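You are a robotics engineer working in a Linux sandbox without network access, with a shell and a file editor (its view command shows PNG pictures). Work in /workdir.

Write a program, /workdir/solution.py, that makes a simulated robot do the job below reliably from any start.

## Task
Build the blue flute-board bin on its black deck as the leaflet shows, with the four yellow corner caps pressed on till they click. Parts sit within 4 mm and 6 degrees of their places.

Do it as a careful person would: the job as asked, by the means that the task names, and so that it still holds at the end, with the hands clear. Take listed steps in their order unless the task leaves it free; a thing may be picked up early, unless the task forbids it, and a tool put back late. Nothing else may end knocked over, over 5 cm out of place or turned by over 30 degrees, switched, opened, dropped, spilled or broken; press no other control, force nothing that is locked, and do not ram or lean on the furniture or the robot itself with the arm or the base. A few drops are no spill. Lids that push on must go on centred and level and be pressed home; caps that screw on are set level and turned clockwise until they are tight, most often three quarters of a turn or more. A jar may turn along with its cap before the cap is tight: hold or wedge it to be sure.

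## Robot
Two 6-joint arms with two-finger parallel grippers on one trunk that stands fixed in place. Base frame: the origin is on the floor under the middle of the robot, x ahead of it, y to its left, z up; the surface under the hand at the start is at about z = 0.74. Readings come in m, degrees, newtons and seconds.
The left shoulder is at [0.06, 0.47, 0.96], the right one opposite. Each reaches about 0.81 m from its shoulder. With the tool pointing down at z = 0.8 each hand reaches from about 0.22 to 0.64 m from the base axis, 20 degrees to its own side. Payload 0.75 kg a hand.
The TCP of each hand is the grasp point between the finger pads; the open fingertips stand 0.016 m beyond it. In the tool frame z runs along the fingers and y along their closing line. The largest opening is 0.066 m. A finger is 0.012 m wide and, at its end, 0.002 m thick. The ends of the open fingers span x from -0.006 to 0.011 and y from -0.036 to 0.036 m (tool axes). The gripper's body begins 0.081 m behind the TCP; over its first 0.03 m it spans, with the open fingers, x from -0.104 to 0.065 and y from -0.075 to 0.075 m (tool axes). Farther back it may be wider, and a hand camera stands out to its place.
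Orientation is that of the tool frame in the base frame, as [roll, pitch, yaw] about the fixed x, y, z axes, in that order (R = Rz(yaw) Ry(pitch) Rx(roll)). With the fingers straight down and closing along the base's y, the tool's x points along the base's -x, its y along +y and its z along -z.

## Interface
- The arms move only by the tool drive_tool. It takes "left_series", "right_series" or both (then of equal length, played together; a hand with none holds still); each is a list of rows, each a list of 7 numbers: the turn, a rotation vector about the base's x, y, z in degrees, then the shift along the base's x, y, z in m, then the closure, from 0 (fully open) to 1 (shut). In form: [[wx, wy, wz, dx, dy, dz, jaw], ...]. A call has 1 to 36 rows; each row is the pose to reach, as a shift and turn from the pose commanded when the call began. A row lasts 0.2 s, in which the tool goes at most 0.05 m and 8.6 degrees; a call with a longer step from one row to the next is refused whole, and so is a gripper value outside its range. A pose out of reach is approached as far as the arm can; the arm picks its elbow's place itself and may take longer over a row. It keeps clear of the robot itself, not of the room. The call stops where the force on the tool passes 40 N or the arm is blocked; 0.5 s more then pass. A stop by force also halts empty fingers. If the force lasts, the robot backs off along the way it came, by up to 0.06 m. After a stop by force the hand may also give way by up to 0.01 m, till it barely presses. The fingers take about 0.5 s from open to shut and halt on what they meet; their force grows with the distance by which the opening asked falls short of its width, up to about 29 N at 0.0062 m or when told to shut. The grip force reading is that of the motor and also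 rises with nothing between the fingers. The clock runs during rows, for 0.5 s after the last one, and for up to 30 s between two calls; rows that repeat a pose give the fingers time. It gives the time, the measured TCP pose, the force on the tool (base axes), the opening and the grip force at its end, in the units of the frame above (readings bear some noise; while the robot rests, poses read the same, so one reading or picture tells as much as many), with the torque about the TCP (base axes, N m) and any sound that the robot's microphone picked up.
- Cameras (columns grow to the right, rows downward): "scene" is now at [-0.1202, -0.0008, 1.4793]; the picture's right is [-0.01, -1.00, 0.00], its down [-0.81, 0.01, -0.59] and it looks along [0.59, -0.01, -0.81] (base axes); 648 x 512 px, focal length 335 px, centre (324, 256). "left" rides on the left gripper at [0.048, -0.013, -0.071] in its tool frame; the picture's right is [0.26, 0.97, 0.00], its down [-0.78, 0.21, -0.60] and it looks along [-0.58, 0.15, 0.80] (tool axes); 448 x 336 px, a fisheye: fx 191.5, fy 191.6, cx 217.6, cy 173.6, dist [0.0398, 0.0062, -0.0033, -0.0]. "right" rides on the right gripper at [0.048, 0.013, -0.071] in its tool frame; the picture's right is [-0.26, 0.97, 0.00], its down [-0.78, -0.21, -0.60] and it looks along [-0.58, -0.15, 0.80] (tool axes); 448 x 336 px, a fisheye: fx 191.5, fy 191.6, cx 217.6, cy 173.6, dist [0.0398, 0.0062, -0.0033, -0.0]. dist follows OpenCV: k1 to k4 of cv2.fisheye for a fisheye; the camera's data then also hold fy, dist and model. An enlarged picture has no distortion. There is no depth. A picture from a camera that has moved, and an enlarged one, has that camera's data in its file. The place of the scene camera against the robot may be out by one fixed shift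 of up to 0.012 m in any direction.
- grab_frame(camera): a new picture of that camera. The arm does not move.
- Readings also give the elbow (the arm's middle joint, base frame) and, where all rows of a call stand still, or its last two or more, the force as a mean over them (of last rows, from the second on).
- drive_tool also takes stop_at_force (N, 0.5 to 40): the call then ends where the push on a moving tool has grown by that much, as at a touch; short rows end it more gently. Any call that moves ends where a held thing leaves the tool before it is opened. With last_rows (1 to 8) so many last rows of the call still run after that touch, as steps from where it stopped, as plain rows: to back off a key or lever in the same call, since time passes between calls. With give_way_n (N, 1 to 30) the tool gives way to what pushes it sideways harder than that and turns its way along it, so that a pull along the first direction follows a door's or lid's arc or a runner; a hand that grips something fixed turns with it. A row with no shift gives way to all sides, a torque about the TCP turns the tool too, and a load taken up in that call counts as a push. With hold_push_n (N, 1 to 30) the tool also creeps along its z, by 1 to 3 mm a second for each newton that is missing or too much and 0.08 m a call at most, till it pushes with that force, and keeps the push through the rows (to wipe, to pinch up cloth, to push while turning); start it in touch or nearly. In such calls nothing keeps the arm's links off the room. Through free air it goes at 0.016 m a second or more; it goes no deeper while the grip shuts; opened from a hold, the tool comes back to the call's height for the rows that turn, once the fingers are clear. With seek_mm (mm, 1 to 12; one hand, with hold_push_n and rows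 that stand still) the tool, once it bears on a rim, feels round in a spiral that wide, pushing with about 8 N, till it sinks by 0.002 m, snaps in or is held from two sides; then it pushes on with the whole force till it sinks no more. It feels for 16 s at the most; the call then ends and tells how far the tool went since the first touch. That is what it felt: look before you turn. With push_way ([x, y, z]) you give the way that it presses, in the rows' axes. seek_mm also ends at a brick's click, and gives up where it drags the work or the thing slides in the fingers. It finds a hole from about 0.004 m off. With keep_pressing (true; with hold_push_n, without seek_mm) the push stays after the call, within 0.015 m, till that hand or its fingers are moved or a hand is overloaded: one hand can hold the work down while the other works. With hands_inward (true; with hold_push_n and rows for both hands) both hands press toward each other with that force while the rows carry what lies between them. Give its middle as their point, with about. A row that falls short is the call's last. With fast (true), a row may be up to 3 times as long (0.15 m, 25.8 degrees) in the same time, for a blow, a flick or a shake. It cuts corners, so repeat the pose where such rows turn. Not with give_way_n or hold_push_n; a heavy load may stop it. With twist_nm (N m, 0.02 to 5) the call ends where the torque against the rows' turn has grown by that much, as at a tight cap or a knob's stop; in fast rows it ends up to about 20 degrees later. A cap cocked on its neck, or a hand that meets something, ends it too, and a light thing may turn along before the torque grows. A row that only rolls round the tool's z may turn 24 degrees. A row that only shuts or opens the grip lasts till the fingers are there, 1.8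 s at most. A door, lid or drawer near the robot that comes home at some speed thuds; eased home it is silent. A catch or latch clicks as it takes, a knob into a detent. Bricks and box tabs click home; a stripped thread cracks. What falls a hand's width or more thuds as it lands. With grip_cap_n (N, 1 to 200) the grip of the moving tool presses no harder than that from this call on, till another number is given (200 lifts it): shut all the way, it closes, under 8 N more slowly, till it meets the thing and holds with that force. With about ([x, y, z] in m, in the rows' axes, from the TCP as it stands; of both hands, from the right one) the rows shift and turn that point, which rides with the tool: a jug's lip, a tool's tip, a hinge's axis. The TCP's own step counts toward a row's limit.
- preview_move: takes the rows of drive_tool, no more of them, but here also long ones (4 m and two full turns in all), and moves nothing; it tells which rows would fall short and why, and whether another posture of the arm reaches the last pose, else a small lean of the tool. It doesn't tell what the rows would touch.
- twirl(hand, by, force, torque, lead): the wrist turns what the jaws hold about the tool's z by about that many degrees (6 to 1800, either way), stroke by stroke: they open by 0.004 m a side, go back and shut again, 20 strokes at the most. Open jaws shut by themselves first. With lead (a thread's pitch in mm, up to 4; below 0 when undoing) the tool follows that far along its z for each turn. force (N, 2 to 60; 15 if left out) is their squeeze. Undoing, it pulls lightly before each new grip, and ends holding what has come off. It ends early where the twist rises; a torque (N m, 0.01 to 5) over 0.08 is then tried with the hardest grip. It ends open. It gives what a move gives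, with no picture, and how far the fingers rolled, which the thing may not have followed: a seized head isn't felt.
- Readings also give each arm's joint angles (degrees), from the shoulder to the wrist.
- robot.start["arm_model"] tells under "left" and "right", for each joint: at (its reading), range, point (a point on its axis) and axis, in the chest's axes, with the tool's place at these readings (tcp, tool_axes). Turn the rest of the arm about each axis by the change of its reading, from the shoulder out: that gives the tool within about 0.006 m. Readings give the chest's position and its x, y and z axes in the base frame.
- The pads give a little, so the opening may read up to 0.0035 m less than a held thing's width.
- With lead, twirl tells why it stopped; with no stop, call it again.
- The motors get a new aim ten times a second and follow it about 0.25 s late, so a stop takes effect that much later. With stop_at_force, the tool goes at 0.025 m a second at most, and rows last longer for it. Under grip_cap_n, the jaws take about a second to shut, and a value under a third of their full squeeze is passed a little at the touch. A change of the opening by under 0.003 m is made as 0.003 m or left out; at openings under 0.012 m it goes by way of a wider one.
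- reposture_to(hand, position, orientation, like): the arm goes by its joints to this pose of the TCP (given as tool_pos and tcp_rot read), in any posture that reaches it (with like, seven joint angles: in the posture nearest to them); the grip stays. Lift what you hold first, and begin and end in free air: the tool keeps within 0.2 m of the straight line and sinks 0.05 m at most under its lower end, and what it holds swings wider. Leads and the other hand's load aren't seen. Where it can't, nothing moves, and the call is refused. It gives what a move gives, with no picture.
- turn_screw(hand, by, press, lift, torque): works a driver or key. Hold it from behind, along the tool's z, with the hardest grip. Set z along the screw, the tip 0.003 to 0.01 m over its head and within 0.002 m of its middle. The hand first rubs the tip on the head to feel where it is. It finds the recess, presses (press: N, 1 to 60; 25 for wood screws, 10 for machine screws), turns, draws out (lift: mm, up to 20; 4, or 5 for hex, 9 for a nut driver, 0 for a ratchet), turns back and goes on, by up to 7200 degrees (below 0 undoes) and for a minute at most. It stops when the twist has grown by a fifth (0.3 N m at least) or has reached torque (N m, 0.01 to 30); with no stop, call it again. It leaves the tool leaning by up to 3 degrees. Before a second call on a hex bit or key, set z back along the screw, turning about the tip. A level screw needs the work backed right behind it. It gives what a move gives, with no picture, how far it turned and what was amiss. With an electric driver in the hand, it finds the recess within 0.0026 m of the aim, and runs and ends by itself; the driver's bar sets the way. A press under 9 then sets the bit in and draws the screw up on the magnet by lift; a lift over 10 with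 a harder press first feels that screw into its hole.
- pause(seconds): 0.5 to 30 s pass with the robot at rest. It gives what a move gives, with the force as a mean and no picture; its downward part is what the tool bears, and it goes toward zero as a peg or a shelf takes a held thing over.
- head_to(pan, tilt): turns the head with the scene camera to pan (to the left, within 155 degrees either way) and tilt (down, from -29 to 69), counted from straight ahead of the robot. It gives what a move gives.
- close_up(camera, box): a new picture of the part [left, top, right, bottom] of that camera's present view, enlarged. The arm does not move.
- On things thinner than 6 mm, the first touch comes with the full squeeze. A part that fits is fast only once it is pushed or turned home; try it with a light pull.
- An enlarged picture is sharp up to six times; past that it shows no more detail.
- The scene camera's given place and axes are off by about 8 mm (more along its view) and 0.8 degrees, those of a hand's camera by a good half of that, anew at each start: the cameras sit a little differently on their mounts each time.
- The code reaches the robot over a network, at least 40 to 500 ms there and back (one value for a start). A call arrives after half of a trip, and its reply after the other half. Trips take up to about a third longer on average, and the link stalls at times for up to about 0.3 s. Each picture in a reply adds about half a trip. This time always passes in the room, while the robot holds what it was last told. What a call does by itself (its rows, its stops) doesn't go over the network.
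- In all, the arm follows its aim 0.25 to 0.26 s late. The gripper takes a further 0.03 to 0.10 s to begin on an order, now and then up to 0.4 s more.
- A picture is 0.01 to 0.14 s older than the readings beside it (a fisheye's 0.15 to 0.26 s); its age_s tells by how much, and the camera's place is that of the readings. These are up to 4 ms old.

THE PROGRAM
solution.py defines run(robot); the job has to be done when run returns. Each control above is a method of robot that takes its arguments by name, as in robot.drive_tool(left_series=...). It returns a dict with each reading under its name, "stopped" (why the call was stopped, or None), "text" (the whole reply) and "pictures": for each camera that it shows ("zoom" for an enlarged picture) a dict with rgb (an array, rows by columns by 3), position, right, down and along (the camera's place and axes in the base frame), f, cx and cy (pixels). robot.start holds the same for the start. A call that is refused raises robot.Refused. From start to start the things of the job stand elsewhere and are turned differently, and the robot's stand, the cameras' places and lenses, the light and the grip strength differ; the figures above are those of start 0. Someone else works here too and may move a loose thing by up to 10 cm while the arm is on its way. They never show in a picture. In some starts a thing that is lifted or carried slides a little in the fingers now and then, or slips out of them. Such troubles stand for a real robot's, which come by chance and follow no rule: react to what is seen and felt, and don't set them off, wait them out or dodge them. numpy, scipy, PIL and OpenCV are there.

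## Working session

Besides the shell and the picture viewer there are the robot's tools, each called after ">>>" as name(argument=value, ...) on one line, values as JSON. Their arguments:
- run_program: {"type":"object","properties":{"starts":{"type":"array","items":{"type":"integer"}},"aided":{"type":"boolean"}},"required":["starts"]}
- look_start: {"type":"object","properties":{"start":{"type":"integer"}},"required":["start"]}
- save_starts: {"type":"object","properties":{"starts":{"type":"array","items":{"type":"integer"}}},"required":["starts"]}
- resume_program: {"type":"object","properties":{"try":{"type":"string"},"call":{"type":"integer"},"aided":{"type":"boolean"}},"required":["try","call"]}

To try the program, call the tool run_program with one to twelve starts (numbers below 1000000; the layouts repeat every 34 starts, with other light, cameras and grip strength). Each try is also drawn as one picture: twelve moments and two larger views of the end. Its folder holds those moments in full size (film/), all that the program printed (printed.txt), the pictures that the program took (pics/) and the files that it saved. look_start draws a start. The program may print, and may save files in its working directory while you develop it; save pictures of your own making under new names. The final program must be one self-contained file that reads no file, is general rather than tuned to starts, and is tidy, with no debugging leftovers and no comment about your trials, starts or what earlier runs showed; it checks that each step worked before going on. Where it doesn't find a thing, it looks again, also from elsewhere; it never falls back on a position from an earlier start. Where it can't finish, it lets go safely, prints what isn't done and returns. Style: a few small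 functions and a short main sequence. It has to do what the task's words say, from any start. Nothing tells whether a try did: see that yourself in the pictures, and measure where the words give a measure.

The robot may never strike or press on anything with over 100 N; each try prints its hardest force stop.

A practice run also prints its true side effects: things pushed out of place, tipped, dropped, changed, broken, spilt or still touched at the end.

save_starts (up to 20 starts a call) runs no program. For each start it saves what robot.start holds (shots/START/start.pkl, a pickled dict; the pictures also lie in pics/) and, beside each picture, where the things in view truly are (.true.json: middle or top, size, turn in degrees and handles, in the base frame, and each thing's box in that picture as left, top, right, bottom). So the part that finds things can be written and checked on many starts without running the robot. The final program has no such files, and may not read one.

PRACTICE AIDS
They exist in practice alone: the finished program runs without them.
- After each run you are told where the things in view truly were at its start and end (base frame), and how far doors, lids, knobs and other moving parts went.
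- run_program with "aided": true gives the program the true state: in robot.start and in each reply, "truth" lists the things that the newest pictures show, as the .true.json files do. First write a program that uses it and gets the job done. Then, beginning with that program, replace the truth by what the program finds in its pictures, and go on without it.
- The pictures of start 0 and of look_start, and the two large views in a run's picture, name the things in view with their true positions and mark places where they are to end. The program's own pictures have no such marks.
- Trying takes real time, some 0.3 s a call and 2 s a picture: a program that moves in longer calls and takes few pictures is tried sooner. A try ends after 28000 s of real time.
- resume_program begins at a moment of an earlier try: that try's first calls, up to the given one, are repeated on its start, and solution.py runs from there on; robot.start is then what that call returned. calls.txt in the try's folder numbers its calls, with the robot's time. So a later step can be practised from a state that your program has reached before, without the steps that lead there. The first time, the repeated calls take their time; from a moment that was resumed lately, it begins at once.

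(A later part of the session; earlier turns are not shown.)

```bash
cd /workdir && ls && wc -l src/*.py && cat build.sh res.sh lg.sh && cat src/a_geometry.py src/b_vision.py
```

```text
__pycache__
an1.py
an2.py
an3.py
an4.py
an5.py
an6.py
an7.py
bench.py
build.sh
cal1.py
cal2.py
cal3.py
collect.py
dbg.py
dev.py
dimfit.py
ed.py
ex1.py
ex2.py
exp1.py
kin0.py
lay.py
lg.sh
meas.py
mont.py
off.py
ov.py
pics
plot.py
res.sh
runs
shots
sol.py
solution.py
src
start0
t1.py
t10.py
t2.py
t3.py
t4.py
t5.py
t6.py
t7.py
t8.py
t9.py
topview.py
trace_run.py
v
vis0.py
xp.py
  211 src/a_geometry.py
  204 src/b_vision.py
  217 src/c_arms.py
   66 src/d_parts.py
   36 src/e_maps.py
  159 src/f_survey.py
  174 src/g_planning.py
  214 src/h_handling.py
   83 src/i_main.py
 1364 total
cat src/*.py > sol.py
#!/bin/sh
if [ -n "$1" ]; then printf "import sys\nsys.path.insert(0,'/workdir')\nimport trace_run\ndef run(robot): trace_run.run(robot,resume=('$1',$2))\n" > solution.py
else printf "import sys\nsys.path.insert(0,'/workdir')\nfrom trace_run import run\n" > solution.py; fi
#!/bin/sh
# lg.sh run from to [f]: log lines between calls; f keeps the fits
awk -F'[][ ]' -v a=$2 -v b=$3 '$2>=a && $2<=b' runs/$1*/log.txt | { [ -n "$4" ] && cat || grep -v 'fit#'; } | sed 's/^\[\([0-9]*\) [0-9]*s\] */\1 /; s/, / /g' | cut -c1-${W:-170}
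"""Builds the flute-board bin. Lengths are in millimetres and angles in degrees throughout."""
import itertools
from collections import namedtuple
from contextlib import suppress

import cv2
import numpy as np
from scipy.ndimage import maximum_filter1d
from scipy.sparse import csr_matrix
from scipy.sparse.csgraph import dijkstra
from scipy.spatial import ConvexHull, cKDTree
from scipy.spatial.transform import Rotation

inv, norm = np.linalg.inv, np.linalg.norm
TABLE = 740.0


class Trouble(Exception):
    """A step has not worked."""


# ---------------------------------------------------------------- poses

def stack(*values):
    return np.stack(np.broadcast_arrays(*values), -1).astype(float)


def pose(place=(0, 0, 0), turn=(0, 0, 0)):
    """A 4x4 pose from a place and a rotation vector, or an array of them from arrays."""
    place, turn = np.broadcast_arrays(place, np.radians(turn))
    T = np.zeros((*place.shape[:-1], 4, 4))
    T[..., :3, :3] = Rotation.from_rotvec(turn.reshape(-1, 3).copy()).as_matrix().reshape(*turn.shape, 3)
    T[..., :3, 3], T[..., 3, 3] = place, 1
    return T


def shift(x=0.0, y=0.0, z=0.0):
    return pose(stack(x, y, z))


def spin(x=0.0, y=0.0, z=0.0):
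    return pose(turn=stack(x, y, z))


def apply(T, points):
    return np.asarray(points, float) @ T[:3, :3].T + T[:3, 3]


def unit(vectors):
    return vectors / (norm(vectors, axis=-1, keepdims=True) + 1e-12)


def turn_between(A, B):
    """The rotation vector, in the base's axes, that takes pose A to pose B."""
    return Rotation.from_matrix(B[:3, :3] @ A[:3, :3].T).as_rotvec(degrees=True)


def heading(vector):
    return np.degrees(np.arctan2(vector[..., 1], vector[..., 0]))


def arccos(value):
    return np.degrees(np.arccos(np.clip(value, -1, 1)))


def placed(T, place):
    """The pose T, moved to another place."""
    T = T.copy()
    T[..., :3, 3] = place
    return T


def raised(T, height):
    return shift(z=max(0, height - T[2, 3])) @ T


def on_table(x, y, yaw):
    return pose(stack(x, y, TABLE), stack(0, 0, yaw))


# ---------------------------------------------------------------- shapes

def box(x, y, z):
    return np.array(list(itertools.product(x, y, z)), float)


def lathe(profile, sides=20):
    angles = np.arange(sides) * 2 * np.pi / sides
    return np.array([[r * np.cos(a), r * np.sin(a), z] for r, z in profile for a in angles])


class Shape:
    """A union of convex pieces: `coloured` ones, `plain` ones that show only edges, and `bulk` that only hides things."""

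    def __init__(self, coloured=(), plain=(), bulk=(), step=1.5):
        hulls = [ConvexHull(p) for p in [*coloured, *plain, *bulk]]
        self.planes = [np.unique(h.equations.round(6), axis=0) for h in hulls]
        self.pieces, self.coloured = [h.points for h in hulls], coloured
        self.corners = np.vstack(self.pieces)
        self.middle = (self.corners.min(0) + self.corners.max(0)) / 2
        self.radius = norm(self.corners - self.middle, axis=1).max()
        rows = np.array([[*row, k] for k in range(len(hulls) - len(bulk)) for row in self.edge_samples(hulls[k], step)])
        rows = rows.reshape(-1, 14)
        for k, planes in enumerate(self.planes):
            for a, b in ((6, 9), (9, 6)):
                beside = rows[:, :3] + 0.2 * rows[:, a:a + 3] - 0.1 * rows[:, b:b + 3]
                rows = rows[((beside @ planes[:, :3].T + planes[:, 3]).max(1) > 0) | (rows[:, 13] == k)]
        self.points, self.tangents, self.face1, self.face2 = (rows[:, k:k + 3] for k in (0, 3, 6, 9))
        self.spacing, self.has_colour = rows[:, 12], rows[:, 13] < len(coloured)

    @staticmethod
    def edge_samples(hull, step):
        normals = hull.equations[:, :3]
        for i, j in np.ndindex(hull.neighbors.shape):
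            other = hull.neighbors[i, j]
            if other > i and normals[i] @ normals[other] < 0.9999:
                a, b = hull.points[np.delete(hull.simplices[i], j)]
                count = max(1, round(norm(b - a) / step))
                for t in (np.arange(count) + 0.5) / count:
                    yield [*(a + (b - a) * t), *unit(b - a), *normals[i], *normals[other], norm(b - a) / count]

    def hides(self, eye, points):
        """Which of the points the shape hides from the eye."""
        rays = points - eye
        length = norm(rays, axis=1)
        along = np.clip(rays @ (self.middle - eye) / length ** 2, 0, 1)
        near = np.flatnonzero(norm(eye + rays * along[:, None] - self.middle, axis=1) < self.radius)
        hidden = np.zeros(len(points), bool)
        for planes in self.planes if len(near) else ():
            slope = planes[:, :3] @ rays[near].T + 1e-9
            cut = -(planes[:, :3] @ eye + planes[:, 3] + 0.05)[:, None] / slope
            enter, leave = np.where(slope < 0, cut, 0).max(0), np.where(slope > 0, cut, 1).min(0)
            hidden[near] |= enter < np.minimum(leave, 1 - 0.3 / length[near])
        return hidden

    def skin(self, step):
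        """Points spread over the faces."""
        points = box(*(np.linspace(a, b, int((b - a) / step) + 2) for a, b in zip(self.corners.min(0), self.corners.max(0))))
        depth = np.min([(points @ planes[:, :3].T + planes[:, 3]).max(1) for planes in self.planes], 0)
        return np.vstack([self.corners, points[(depth < 0.5) & (depth > -step)]])


def deck_shape():
    pieces = [box((-114.5, 114.5), (-84.5, 84.5), (0, 5.3))]
    for s in (1, -1):
        pieces += [box((-89.9, 89.9), (66.15 * s, 73.85 * s), (0, 27.5)),
                   box((96.15 * s, 103.85 * s), (-59.9, 59.9), (0, 27.5))]
    for sx, sy, s in itertools.product((1, -1), repeat=3):
        rim = ((-14.5, 14.5), (10.1 * s, 14.5 * s))
        pieces += [box(*sides, (0, 28)) + [100 * sx, 70 * sy, 0] for sides in (rim, rim[::-1])]
    clips = [box((3.6 * sx, 5.2 * sx), (39.4 * sy, 66.2 * sy), (0, 26)) for sx in (1, -1) for sy in (1, -1)]
    return Shape(pieces + clips)


def post_shape():
    """The grooves face +x and +y."""
    shaft = (22, 112)
    return Shape([box((-10, 4.7), (-10, 4.7), shaft), box((-10, 10), (-10, -2.35), shaft),
                  box((-10, -2.35), (-10, 10), shaft), box((2.35, 10), (2.35, 10), shaft),
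                  box((-9.75, 9.75), (-9.75, 9.75), (0, 22)), lathe([(3.9, 112), (3.9, 118), (2.8, 121)])], step=1)


def wall_shape(length, height):
    end = length / 2
    return Shape([np.vstack([box((-end, end), (-2, 2), (3, height)), box((3 - end, end - 3), (-2, 2), (0,))])])


def channel_shape():
    """Its sides mirror what is round it."""
    legs = [np.vstack([box((-89, 89), (2.3 * s, 6 * s), (3, 15)), box((-89, 89), (4.3 * s, 6 * s), (0,))]) for s in (1, -1)]
    return Shape([box((-89, 89), (-6, 6), (14, 16))], legs)


def rack_shape():
    ribs = [box((-60, 60), (y + 3 * s, y + 12 * s), (0, 23)) for y in range(-100, 101, 50) for s in (1, -1)]
    return Shape([box((-60, 60), (-117, 117), (0, 8))], bulk=ribs)


def finger_shape(side):
    tip = np.vstack([box((-2.4, 7.4), (0.1, 1.8), (16.2,)), box((-19.1, 16.6), (4.75, 22.3), (-30,))])
    root = np.vstack([box((-19.5, 18), (4.5, 23), (-29,)), box((-27, 29), (4, 28), (-40, -54))])
    slide = box((-27, 22), (4, 28), (-54, -70))
    return Shape([tip * [1, side, 1]], bulk=[root * [1, side, 1], slide * [1, side, 1]], step=1)


FINGERS = [finger_shape(1), finger_shape(-1)]
GRIPPER = Shape(bulk=[box((-40, 28), (-78, 78), (-97, -68)), box((-45, 30), (-30, 30), (-215, -97)),
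                      box((-128, -45), (-25, 25), (-136, -90))])
HAND_CAMERA = Shape(bulk=[box((-12, 12), (-12, 12), (-22, 0))])
PLATFORM = Shape(bulk=[box((-300, 160), (-620, 620), (810, 850))])
LINK = Shape(bulk=[box((-38, 38), (-38, 38), (-25, 325))])


class Body:
    """Something with a pose, which may ride on another body."""

    def __init__(self, name, shape=None, colour=None, local=None, parent=None):
        self.name, self.shape, self.colour, self.parent = name, shape, colour, parent
        self.local = np.eye(4) if local is None else local

    @property
    def T(self):
        return self.parent.T @ self.local if self.parent else self.local

    def ride_on(self, parent):
        self.local = inv(parent.T) @ self.T if parent else self.T
        self.parent = parent

    def rides_on(self, other):
        return self is other or (self.parent is not None and self.parent.rides_on(other))



# ---------------------------------------------------------------- fitting shapes to pictures

ALIKE = ('black', 'grey', 'finger'), ('blue',), ('yellow',), ('brown',)
TABLE_COLOUR = np.array([180.0, 148.0, 104.0])


def ramp(value, zero, one):
    return np.clip((value - zero) / (one - zero), 0, 1)


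def colour_masks(rgb):
    """How much each pixel of a picture, balanced on the table's colour, looks like each colour, from 0 to 1."""
    red, green, blue = cv2.split(cv2.GaussianBlur(rgb.astype(np.float32), (0, 0), 1) + 6)
    warmth, redness = np.log(red / blue), np.log(red / green)
    neutral, wood = ramp(warmth, 0.4, 0.25) * ramp(warmth, -0.5, -0.3), ramp(warmth, 0.35, 0.47) * ramp(warmth, 1.15, 0.95)
    dark_wood = ramp(redness, 0.21, 0.27) * ramp(green, 110, 90)
    return {'black': neutral * ramp(green, 130, 100), 'grey': neutral * ramp(green, 45, 65),
            'blue': ramp(warmth, -0.2, -0.5), 'yellow': ramp(warmth, 0.95, 1.3), 'finger': ramp(cv2.max(red, blue), 76, 51),
            'brown': wood * dark_wood, 'table': wood * (1 - dark_wood) * ramp(green, 55, 75) * ramp(redness, 0.34, 0.28)}


class Camera(Body):
    def __init__(self, name, first, parent=None):
        axes = np.array([first['right'], first['down'], first['along']]).T
        super().__init__(name, local=pose(first['position'] * 1000, Rotation.from_matrix(axes).as_rotvec(degrees=True)))
        self.ride_on(parent)
        self.first = Picture(self, first)
        pixels = self.first.project(box(range(300, 640, 10), range(-500, 500, 10), (TABLE,)))
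        colours = sample(self.first.rgb, pixels[None, self.first.shows(pixels)])[0].astype(float) + 6
        warm = colours[colours[:, 0] > 1.25 * colours[:, 2]]
        self.gains = TABLE_COLOUR / np.median(warm if len(warm) > 50 else [TABLE_COLOUR], axis=0)


class Picture:
    def __init__(self, camera, data):
        self.camera, self.rgb, self.dist = camera, data['rgb'], data.get('dist')
        self.focal = np.array([data['f'], data.get('fy', data['f'])])
        self.centre = np.array([data['cx'], data['cy']]) - 0.5
        self.size = np.array(self.rgb.shape[1::-1])
        self.tones = cv2.GaussianBlur(10 * np.sqrt(self.rgb.astype(np.float32) + 4), (0, 0), 0.7)
        self.masks = {}

    def project(self, points):
        q = apply(inv(self.camera.T), points)
        if self.dist is None:
            return q[..., :2] / np.maximum(q[..., 2:], 1) * self.focal + self.centre
        angle = np.arctan2(norm(q[..., :2], axis=-1, keepdims=True), q[..., 2:])
        return unit(q[..., :2]) * angle * np.polyval([*self.dist[::-1], 1], angle ** 2) * self.focal + self.centre

    def shows(self, pixels):
        inside = ((pixels > 4) & (pixels < self.size - 5)).all(-1)
        return inside if self.dist is None else inside & (norm(pixels - self.centre, axis=-1) < 0.47 * self.size[0])

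    def mask(self, colour):
        self.masks = self.masks or colour_masks(self.rgb * self.camera.gains)
        return self.masks[colour]


def sample(image, pixels, how=cv2.INTER_LINEAR):
    pixels = pixels.astype(np.float32)
    return cv2.remap(image, pixels[..., 0], pixels[..., 1], how, borderMode=cv2.BORDER_REPLICATE)


def hidden_by(bodies, eye, points):
    hidden = np.zeros(len(points), bool)
    for body in bodies:
        back = inv(body.T)
        hidden[~hidden] = body.shape.hides(apply(back, eye), apply(back, points[~hidden]))
    return hidden


class Edges:
    """The edge samples of some bodies that a picture should show; with `outline`, only those against another colour."""

    def __init__(self, picture, bodies, solids, outline=False):
        self.picture, self.bodies = picture, bodies
        eye = picture.camera.T[:3, 3]
        rows = [self.facing(body, eye, outline) for body in bodies]
        owner = np.concatenate([np.full(len(r), k) for k, r in enumerate(rows)])
        points, tangents, outward = np.concatenate(rows).transpose(1, 0, 2)
        keep = ~hidden_by(solids, eye, points)
        for alike in ALIKE if outline else ():
            mine = keep & np.array([body.colour in alike for body in bodies])[owner]
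            behind = eye + 4 * (points[mine] + 2 * outward[mine] - eye)
            keep[mine] = ~hidden_by([s for s in solids if s.colour in alike], eye, behind)
        self.owner, self.points, self.pixels = owner[keep], points[keep], picture.project(points[keep])
        self.along = unit(self.drift(tangents[keep]))
        self.normals = self.along[:, ::-1] * [1, -1]
        scale = (self.drift(outward[keep]) * self.normals).sum(1)
        self.normals, self.scale = self.normals * np.sign(scale)[:, None], abs(scale)

    def facing(self, body, eye, outline):
        """Places, directions and outward normals of the samples on the body's near side, some pixels apart."""
        shape, T = body.shape, body.T
        sight = apply(inv(T), eye) - shape.points
        front1, front2 = (sight * shape.face1).sum(1) > 0, (sight * shape.face2).sum(1) > 0
        crease = front1 & ((shape.face1 * shape.face2).sum(1) < 0.9)
        pixels = self.picture.project(apply(T, shape.points))
        spacing = norm(self.picture.project(apply(T, shape.points + shape.tangents)) - pixels, axis=1) * shape.spacing
        sparse = np.arange(len(pixels)) * 0.618034 % 1 < spacing / 5
        outward = unit(np.cross(sight, shape.tangents))
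        outward *= np.sign((outward * (shape.face1 + shape.face2)).sum(1))[:, None]
        rows = np.stack([apply(T, shape.points), shape.tangents @ T[:3, :3].T, outward @ T[:3, :3].T], 1)
        wanted = (front1 ^ front2) & shape.has_colour if outline else (front1 ^ front2) | crease
        return rows[wanted & sparse & self.picture.shows(pixels)]

    def drift(self, directions):
        """Pixels moved for each millimetre."""
        return (self.picture.project(self.points + 0.01 * directions) - self.pixels) * 100

    def across(self, offsets):
        return self.pixels[:, None] + self.normals[:, None] * offsets[..., None]

    def colouring(self, spots):
        values = np.zeros(spots.shape[:2])
        for k in np.unique(self.owner):
            values[self.owner == k] = sample(self.picture.mask(self.bodies[k].colour), spots[self.owner == k])
        return values

    def colour_ends(self, reach):
        """Pixel offsets, up to `reach` millimetres away, at which each body's colour ends, and how clearly."""
        offsets = np.clip(reach * self.scale / 24, 0.5, 4)[:, None] * np.arange(-28, 29)
        total = np.cumsum(self.colouring(self.across(offsets)), 1)
        drop = (2 * total[:, 4:-4] - total[:, :-8] - total[:, 8:]) / 4
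        found, strength = peaks(drop, (offsets[:, 4:-4] + offsets[:, 5:-3]) / 2)
        return found, ramp(strength, 0.2, 0.6)

    def contrasts(self, reach):
        """Pixel offsets, up to `reach` millimetres away, at which the picture has an edge, and how clearly."""
        count = int(np.clip(2 * reach * np.median(self.scale), 8, 40))
        step = np.clip(reach * self.scale / count, 0.5, 3)[:, None]
        offsets = step * np.arange(-count, count + 1)
        spots = self.across(offsets)
        profile = sum(sample(self.picture.tones, spots + k * self.along[:, None], cv2.INTER_CUBIC) for k in (-2, 0, 2)) / 3
        found, strength = peaks(norm(profile[:, 2:] - profile[:, :-2], axis=2), offsets[:, 1:-1])
        return found, ramp(strength / np.tanh(0.8 * step), 4, 16) * (0.5 + 0.5 * self.colouring(self.across(found - 2)))

    def slopes(self, free):
        """How the samples move across their edges with the six pose numbers of each free body."""
        slope = np.stack([(self.drift(axis) * self.normals).sum(1) for axis in np.eye(3)], 1)
        columns = []
        for body in free:
            T = body.T
            sign = np.array([b.rides_on(body) for b in self.bodies], float) - self.picture.camera.rides_on(body)
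            push = slope * sign[self.owner, None]
            columns += [push @ T[:3, :3], np.radians(np.cross(self.points - T[:3, 3], push)) @ T[:3, :3]]
        return np.hstack(columns)


def peaks(values, offsets):
    """The offsets and heights of the four best peaks in each row."""
    crest = values * (values >= maximum_filter1d(values, 7))
    best = np.argsort(-crest[:, 1:-1] * (1.3 - abs(np.linspace(-1, 1, values.shape[1] - 2))))[:, :4] + 1
    before, top, after = (np.take_along_axis(values, best + k, 1) for k in (-1, 0, 1))
    fraction = np.clip((before - after) / np.minimum(before - 2 * top + after, -1e-6) / 2, -0.5, 0.5)
    return offsets[:, :1] + (best + fraction) * np.diff(offsets[:, :2]), np.take_along_axis(crest, best, 1)


def best_match(slopes, found, strength, blurs, now, starts):
    """Robust least squares from several starts, in units of the doubts; the best result and each sample's match."""
    x = starts
    for blur in blurs:
        misses = found - ((x - now) @ slopes.T)[..., None]
        match = strength / (1 + (misses / blur[..., None]) ** 2) ** 2
        pick = match.argmax(2)[..., None]
        miss, match = (np.take_along_axis(a, pick, 2)[..., 0] for a in (misses, match))
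        best = (match.sum(1) - (x ** 2).sum(1)).argmax()
        weighted = slopes.T * (match / blur ** 2 / 4)[:, None]
        x = x + np.linalg.solve(weighted @ slopes + np.eye(len(now)), weighted @ miss[..., None] - x[..., None])[..., 0]
    return x[best], (abs(miss[best]) < 0.8) & (match[best] > 0.08)


def fit(pictures, bodies, free, solids, reach=0):
    """Moves the free bodies till the edges of `bodies` lie on those in the pictures.

    `free` gives each one's doubt as six numbers (three shifts, three turns, in its own axes). With a `reach`,
    colours that far off are sought first. Returns for each body how many of its edge samples match, of how many.
    """
    first, doubts = [body.local for body in free], np.concatenate(list(free.values())).astype(float)
    x, hits, owner, random = np.zeros(len(doubts)), np.zeros(0), np.zeros(0), np.random.default_rng(0)
    by_colour = [(True, reach * part, 12) for part in (1, 0.6, 0.3) if reach]
    for outline, span, count in by_colour + [(False, 9, 16), (False, 9, 24), (False, 3, 12), (False, 0, 1)]:
        views = [edges for edges in (Edges(p, bodies, solids, outline) for p in pictures) if len(edges.owner)]
        if not views:
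            continue
        columns = [(e.slopes(free) * doubts, e.scale, e.owner, *(e.colour_ends(span) if outline else e.contrasts(span)))
                   for e in views]
        slopes, scale, owner, found, strength = (np.concatenate(column) for column in zip(*columns))
        widths = span * scale * np.linspace(1 if outline else 0.15, 1, count)[:, None]
        blurs = [np.hypot(part * widths, 2 if outline else 0.8) for part in (0.6, 0.4, 0.25, 0.12, 0.06, 0, 0)]
        coarse = slopes / (25 * scale[:, None] + 10)
        looseness = np.linalg.cholesky(inv(coarse.T @ coarse + np.eye(len(x))))
        starts = x + random.normal(size=(count, len(x))) @ looseness.T * np.linspace(0, 1.5, count)[:, None]
        x, hits = best_match(slopes, found, strength, blurs[:5] if outline else blurs, x, starts)
        for body, local, change in zip(free, first, (x * doubts).reshape(-1, 6)):
            body.local = local @ pose(change[:3], change[3:])
    return {body: (hits[owner == k].sum(), (owner == k).sum()) for k, body in enumerate(bodies)}


def share(matches, *bodies):
    hits, count = np.sum([matches[body] for body in bodies], 0)
    return hits / (count + 10)
```

```bash
cd /workdir && cat src/c_arms.py src/d_parts.py src/e_maps.py
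```

```text
# ---------------------------------------------------------------- arms

UPPER_ARM, FOREARM, HAND = 305.8, 300.0, 199.7
SAG = np.array([0, -1.52, -0.38, 0, -0.05, 0])
FRICTION = np.array([0.14, 1.22, 0.32, 0.18, 0.23, 0.18])
STIFFNESS = np.array([5.2, 5.2, 5.2, 2, 2, 2])  # N m for each degree
STRETCH = 601.0  # from shoulder to wrist
OPENING = 66.0


def grip_pose(towards=0.0, lean=0.0):
    """Fingers down with the camera behind them as seen along the heading `towards`, leaning ahead by `lean`."""
    return spin(z=towards) @ spin(y=180 - lean)


class Arm:
    def __init__(self, rig, side):
        self.rig, self.side = rig, side
        self.shoulder = 1000 * (np.array(rig.reply['chest position']) + rig.reply['arm_model'][side]['point'][1])
        self.error, self.closure = np.eye(4), 0.0
        self.learnt, self.command, self.anchored = np.zeros(6), None, False
        self.hand = Body(side + ' hand', GRIPPER, 'black')
        self.grip = Body('grip', parent=self.hand)
        self.fingers = [Body('finger', shape, 'finger', parent=self.hand) for shape in FINGERS]
        self.links = [Body('link', LINK, 'black'), Body('link', LINK, 'black')]
        self.update(rig.reply)
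        self.camera = Camera(side, rig.reply['pictures'][side], self.hand)
        self.solids = [self.hand, *self.fingers, *self.links, Body('camera', HAND_CAMERA, 'black', parent=self.camera)]

    def update(self, reply):
        turn = Rotation.from_euler('xyz', reply[self.side + '_tcp_rot'], degrees=True).as_rotvec(degrees=True)
        self.reading = pose(1000 * np.array(reply[self.side + '_tool_pos']), turn)
        self.joints = self.inverse(self.reading)
        self.opening = 1000 * reply[self.side + '_opening']
        self.force = np.array(reply[self.side + '_ft_force'])
        self.hand.local = self.corrected(self.reading, self.error)
        for finger, side in zip(self.fingers, (1, -1)):
            finger.local = shift(y=side * self.opening / 2)
        self.links[0].local, self.links[1].local = self.forward(self.joints)[:2]

    def forward(self, q):
        """Poses of the upper arm, the forearm and the tool."""
        turns = spin(y=q * [0, 1, 1, 0, 1, 0], z=q * [1, 0, 0, 1, 0, 1])
        upper = placed(turns[0] @ turns[1], self.shoulder)
        fore = placed(upper @ turns[2], apply(upper, (0, 0, UPPER_ARM)))
        wrist = placed(fore @ turns[3] @ turns[4] @ turns[5], apply(fore, (0, 0, FOREARM)))
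        return upper, fore, placed(wrist, apply(wrist, (0, 0, HAND)))

    def wrist(self, T):
        return T[..., :3, 3] - HAND * T[..., :3, 2] - self.shoulder

    def inverse(self, T):
        wrist = self.wrist(T)
        span = norm(wrist, axis=-1)
        bend = arccos((span ** 2 - UPPER_ARM ** 2 - FOREARM ** 2) / (2 * UPPER_ARM * FOREARM))
        rise = arccos(wrist[..., 2] / span) - arccos((span ** 2 + UPPER_ARM ** 2 - FOREARM ** 2) / (2 * UPPER_ARM * span))
        R = spin(y=-rise - bend) @ spin(z=-heading(wrist)) @ T
        return stack(heading(wrist), rise, bend, heading(R[..., 2]), arccos(R[..., 2, 2]), heading(R[..., 2, :2] * [-1, 1]))

    def own_axes(self, T):
        return pose(T[..., :3, 3], stack(0, 0, heading(T[..., :3, 3] - self.shoulder)))

    def corrected(self, T, error):
        """Applies an error of the readings, which is kept in axes that turn with the arm."""
        axes = self.own_axes(T)
        return axes @ error @ inv(axes) @ T

    def learn(self):
        """Takes the hand's fitted pose as the truth behind the present reading."""
        axes = self.own_axes(self.reading)
        self.error = inv(axes) @ self.hand.local @ inv(self.reading) @ axes

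    def joints_for(self, T):
        """Joint angles that put the hand at T, leaning it where the arm is too short."""
        aim = self.corrected(T, inv(self.error))
        aim = aim @ inv(self.corrected(aim, self.error)) @ T
        out = aim[:3, 3] - self.shoulder
        lean = arccos(aim[:3, 2] @ unit(out)) - arccos((out @ out + HAND ** 2 - STRETCH ** 2) / (2 * HAND * norm(out)))
        return self.inverse(placed(pose(turn=unit(np.cross(aim[:3, 2], out)) * max(lean, 0)) @ aim, aim[:3, 3]))

    def line(self, T, speed):
        """Joint angles, row by row, that take the tool straight to T."""
        start, end = self.joints, self.joints_for(T)
        steps = [self.forward(q)[2] for q in np.linspace(start, end, 9)]
        a, b = steps[0][:3, 3], steps[-1][:3, 3]
        turn = 8 * max(norm(turn_between(A, B)) for A, B in zip(steps, steps[1:]))
        count = int(max(norm(b - a) / speed, turn / min(6.5, speed / 2))) + 1
        return [self.inverse(placed(self.forward(start + (end - start) * t)[2], a + (b - a) * t))
                for t in np.linspace(0, 1, count + 1)[1:]]

    def trail(self, q, way):
        """By how much each joint stays behind its command as it turns that way."""
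        weight = np.ones(6)
        weight[1] = (UPPER_ARM * np.sin(np.radians(q[1])) + FOREARM * np.sin(np.radians(q[1] + q[2]))) / 500
        return (SAG + way * FRICTION) * weight + self.learnt

    def play(self, commands, **options):
        """Commands one set of joint angles after the other; tells whether all were played."""
        for first in range(0, len(commands), 30):
            poses = [self.forward(q)[2] for q in commands[first:first + 30]]
            rows = [[*turn_between(self.command, T), *(T - self.command)[:3, 3] / 1000, self.closure] for T in poses]
            reply = self.rig.drive(**{self.side + '_series': rows + rows[-1:]}, fast=not options, **options)
            self.command = poses[-1]
            if reply['stopped'] or 'out of reach' in reply['text']:
                self.command, self.anchored = self.forward(self.joints + SAG)[2], False
                return False
        return True

    def follow(self, path, free=True, **options):
        """Leads each joint along the path by what it trails; in `free` air it learns how much that is."""
        lead, last, way, commands = self.inverse(self.command) - self.joints, self.joints, np.zeros(6), []
        for q in path:
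            moving = abs(q - last) > 0.04
            way, last = np.where(moving, np.sign(q - last), way), np.where(moving, q, last)
            commands.append(q + np.where(way, self.trail(q, way), lead))
        if self.play(commands, **options) and free:
            self.learnt = np.clip(self.learnt + 0.5 * (path[-1] - self.joints) * abs(way), -1, 1)

    def move(self, T, speed=40, **options):
        self.learnt *= self.anchored * np.exp(-norm(T[:3, 3] - self.hand.T[:3, 3]) / 300)
        self.follow(self.line(T, speed), **options)

    def press(self, force):
        """Pushes straight down with that force through the joints' springs, then eases off."""
        heights = np.array([self.forward(self.joints + step)[2][2, 3] for step in np.eye(7, 6) / 10])
        levers = np.degrees(heights[6] - heights[:6]) / 100
        lead, slack = self.inverse(self.command) - self.joints, self.joints + self.trail(self.joints, np.clip(levers * 20, -1, 1))
        if self.play([slack + part * force * levers / STIFFNESS for part in (0.2, 0.4, 0.6, 0.8, 1, 1)]):
            self.play([self.joints + lead])

    def anchor(self):
        """Commands the present pose outright, which is needed at the start and after a stop."""
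        if not self.anchored:
            self.command = self.forward(self.joints + SAG)[2]
            angles = Rotation.from_matrix(self.command[:3, :3]).as_euler('xyz', degrees=True)
            self.rig.take(self.rig.robot.reposture_to(
                hand=self.side, position=list(self.command[:3, 3] / 1000), orientation=list(angles)))
            self.anchored = True

    def settle(self, T, within=1.5, tries=4):
        """Moves to T and corrects till the tool is that near it."""
        for _ in range(tries):
            self.move(T, 15)
            if norm(self.hand.T[:3, 3] - T[:3, 3]) < within and norm(turn_between(self.hand.T, T)) < 1:
                break

    def open_to(self, width, **options):
        self.closure = float(np.clip(1 - width / OPENING, 0, 1))
        return self.rig.drive(**{self.side + '_series': [[0, 0, 0, 0, 0, 0, self.closure]] * 2}, **options)


class Rig:
    """The robot with its cameras, and the things it knows of."""

    def __init__(self, robot):
        self.robot, self.reply, self.things = robot, robot.start, []
        self.floor, self.room, self.clicked = None, None, False
        self.scene = Camera('scene', robot.start['pictures']['scene'])
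        self.arms = self.left, self.right = Arm(self, 'left'), Arm(self, 'right')

    def take(self, reply):
        self.reply, self.clicked = reply, self.clicked or any(sound in reply['text'] for sound in ('click', 'snap'))
        for arm in self.arms:
            arm.update(reply)
        return reply

    def drive(self, **arguments):
        return self.take(self.robot.drive_tool(**arguments))

    def all(self, kind):
        return [thing for thing in self.things if thing.kind is kind]

    def seated(self, kind):
        return [part for part in self.all(kind) if part.seat is not None]

    @property
    def deck(self):
        return self.all(DECK)[0]

    def holder(self, thing):
        return next((arm for arm in self.arms if thing.parent is arm.grip), None)

    def on(self, base):
        """The things that ride on the base, after the base itself."""
        return sorted((thing for thing in self.things if thing.rides_on(base)), key=lambda thing: thing is not base)

    def loose(self):
        return [thing for thing in self.things if thing.kind.holds and not thing.parent]

    def solids(self):
        return [*self.things, *self.left.solids, *self.right.solids]

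    def picture(self, camera, points=None, margin=12):
        """A new picture: the whole view, or an enlargement round the points."""
        if points is None:
            return Picture(camera, self.robot.grab_frame(camera=camera.name)['pictures'][camera.name])
        size = camera.first.size
        pixels = np.clip(camera.first.project(points), 0, size)
        shape = size / size[0] if camera is self.scene else np.ones(2)
        half = shape * np.clip(((np.ptp(pixels, axis=0) / 2 + margin) / shape).max(), size[0] / 12, size[1] / 2 - 1)
        middle = np.clip((pixels.min(0) + pixels.max(0)) / 2, half, size - half)
        corners = [int(v) for v in (*(middle - half), *(middle + half))]
        return Picture(camera, self.robot.close_up(camera=camera.name, box=corners)['pictures']['zoom'])

    def fit(self, pictures, bodies, free, reach=0):
        matches = fit(pictures, bodies, free, self.solids(), reach)
        self.accept({})
        return matches

    def accept(self, poses):
        """Gives the bodies these poses, and learns from the hands' poses how far their readings are out."""
        for body, local in poses.items():
            body.local = local
        for arm in self.arms:
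            arm.learn()



# ---------------------------------------------------------------- the parts

def grasps(height, headings, leans, offsets=(0,), aside=0):
    """Poses of the tool on a part, each with what it costs: the first lean and the first offset are best."""
    return [(spin(z=towards) @ shift(offset, aside, height) @ grip_pose(0, lean),
             abs(lean - leans[0]) / 15 + abs(offset - offsets[0]) / 30)
            for towards, lean, offset in itertools.product(headings, leans, offsets)]


def pinches(headings, leans, offsets=(0,)):
    """Grasps of a low part between the very ends of the fingers."""
    return [(shift(z=3 * abs(grasp[2, 0])) @ grasp @ shift(-2.5, 0, -10), cost)
            for grasp, cost in grasps(9, headings, leans, offsets)]


class Kind:
    """A kind of thing. `width` is what the jaws close on, `holds` are for carrying it and `handles` for dragging
    the deck by it, `gates` are the heights over its seat where it enters something, and `twins` how many of its turns are alike."""

    def __init__(self, name, shape, colour, width=0.0, holds=(), handles=(), gates=(), twins=1, tilts=(0,)):
        self.name, self.shape, self.colour, self.width = name, shape, colour, width
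        self.holds, self.handles, self.gates, self.tilts = holds, handles, gates, tilts
        self.twins = spin(z=np.arange(twins) * 360 / twins)
        self.foot = shape.corners[shape.corners[:, 2] < 1]


ALONG, ACROSS, TILTS = (0, 180), (90, 270), (0, 6, -6, 12, -12, 18, -18)
SILLS = [grasp for side in (1, -1) for grasp in grasps(27, ALONG, (10, 30, 45), (-50,), 70 * side)
         + grasps(27, ACROSS, (10, 30, 45), (-25,), 100 * side)]
DECK = Kind('deck', deck_shape(), 'black', 7.7, handles=SILLS, twins=2)
STAND = Kind('stand', Shape([box((-110, 110), (-30, 30), (0, 26.5))]), 'brown')
RACK = Kind('rack', rack_shape(), 'brown')
POST = Kind('post', post_shape(), 'grey', 20, grasps(100, ALONG + ACROSS, (10, 0, 20, 30, 45, 60, 70)),
            grasps(100, ALONG + ACROSS, (10, 40)), gates=[23])
LONG_WALL = Kind('long wall', wall_shape(189, 87), 'blue', 4, grasps(81, ALONG, (10, 0, 20, 30), (0, -20, -40)),
                 grasps(81, ALONG, (10, 30), (-35,)), gates=[90], twins=2, tilts=TILTS)
SHORT_WALL = Kind('short wall', wall_shape(129, 89.5), 'blue', 4, grasps(84, ALONG, (10, 0, 20, 30), (0, -15)),
                  grasps(84, ALONG, (10, 30), (-10,)), gates=[90], twins=2, tilts=TILTS)
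DIVIDER = Kind('divider', SHORT_WALL.shape, 'blue', 4, SHORT_WALL.holds, gates=[110, 22], twins=2, tilts=TILTS)
CHANNEL = Kind('channel', channel_shape(), 'grey', 12,
               pinches(ALONG, (10, 0, 20, 30, 40, -15), (-10, 10, -35)), gates=[17], twins=2, tilts=TILTS)
CAP = Kind('cap', Shape([lathe([(15, 0), (15, 13), (12, 16)], 32)], step=1), 'yellow', 30,
           pinches(range(0, 360, 30), (10, 0, 20, 30, 40, 48, -12, -25)), gates=[9], twins=12)

CORNERS = shift([-100, 100, 100, -100], [-70, -70, 70, 70]) @ spin(z=[0, 90, 180, 270])
STEPS = [(POST, CORNERS @ shift(z=5.9)),
         (LONG_WALL, shift(0, [-70, 70], 28)),
         (SHORT_WALL, shift([-100, 100], 0, 28) @ spin(z=90)),
         (DIVIDER, shift([0], 0, 5.9) @ spin(z=90)),
         (CHANNEL, shift(0, [-70, 70], 101)),
         (CAP, CORNERS @ shift(z=117.9))]
LOADS = {STAND: [(POST, shift(x, 0, 6)) for x in (-82.5, -27.5, 27.5, 82.5)],
         RACK: list(zip([DIVIDER, SHORT_WALL, SHORT_WALL, LONG_WALL, LONG_WALL], shift(0, range(-100, 101, 50), 8)))}
COUNTS = {RACK: 1, DECK: 1, STAND: 1, CAP: 4, CHANNEL: 2}


class Thing(Body):
    def __init__(self, kind, local=None, parent=None):
        super().__init__(kind.name, kind.shape, kind.colour, local, parent)
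        self.kind, self.seat = kind, None


def corners_of(*bodies):
    return np.vstack([apply(body.T, body.shape.corners) for body in bodies])


# ---------------------------------------------------------------- maps of the table

CELL, MAP_CORNER, MAP_SHAPE = 2.0, np.array([60, -700]), (720, 480)  # rows run along y, columns along x


def cells(points):
    return np.int32((points[..., :2] - MAP_CORNER) / CELL + 0.5)


def read(chart, points):
    column, row = np.moveaxis(cells(points), -1, 0)
    return chart[row.clip(0, MAP_SHAPE[0] - 1), column.clip(0, MAP_SHAPE[1] - 1)]


def spread(poses, points):
    """The points as they lie under each of the poses."""
    return points @ np.swapaxes(poses[..., :3, :3], -1, -2) + poses[..., None, :3, 3]


def grown(chart, by):
    size = 2 * int(by / CELL) + 1
    return cv2.dilate(chart.astype(np.float32), cv2.getStructuringElement(cv2.MORPH_ELLIPSE, (size, size)))


def distances(mask):
    return CELL * cv2.distanceTransform(np.uint8(~mask), cv2.DIST_L2, 5).clip(0, 500)


def relief(things):
    """How high the things stand over each cell, with a margin round them."""
    heights = np.zeros(MAP_SHAPE, np.float32)
    for piece in sorted((apply(t.T, piece) for t in things for piece in t.shape.pieces), key=lambda p: p[:, 2].max()):
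        cv2.fillConvexPoly(heights, cv2.convexHull(cells(piece)), piece[:, 2].max() - TABLE)
    return grown(heights, 4)
```

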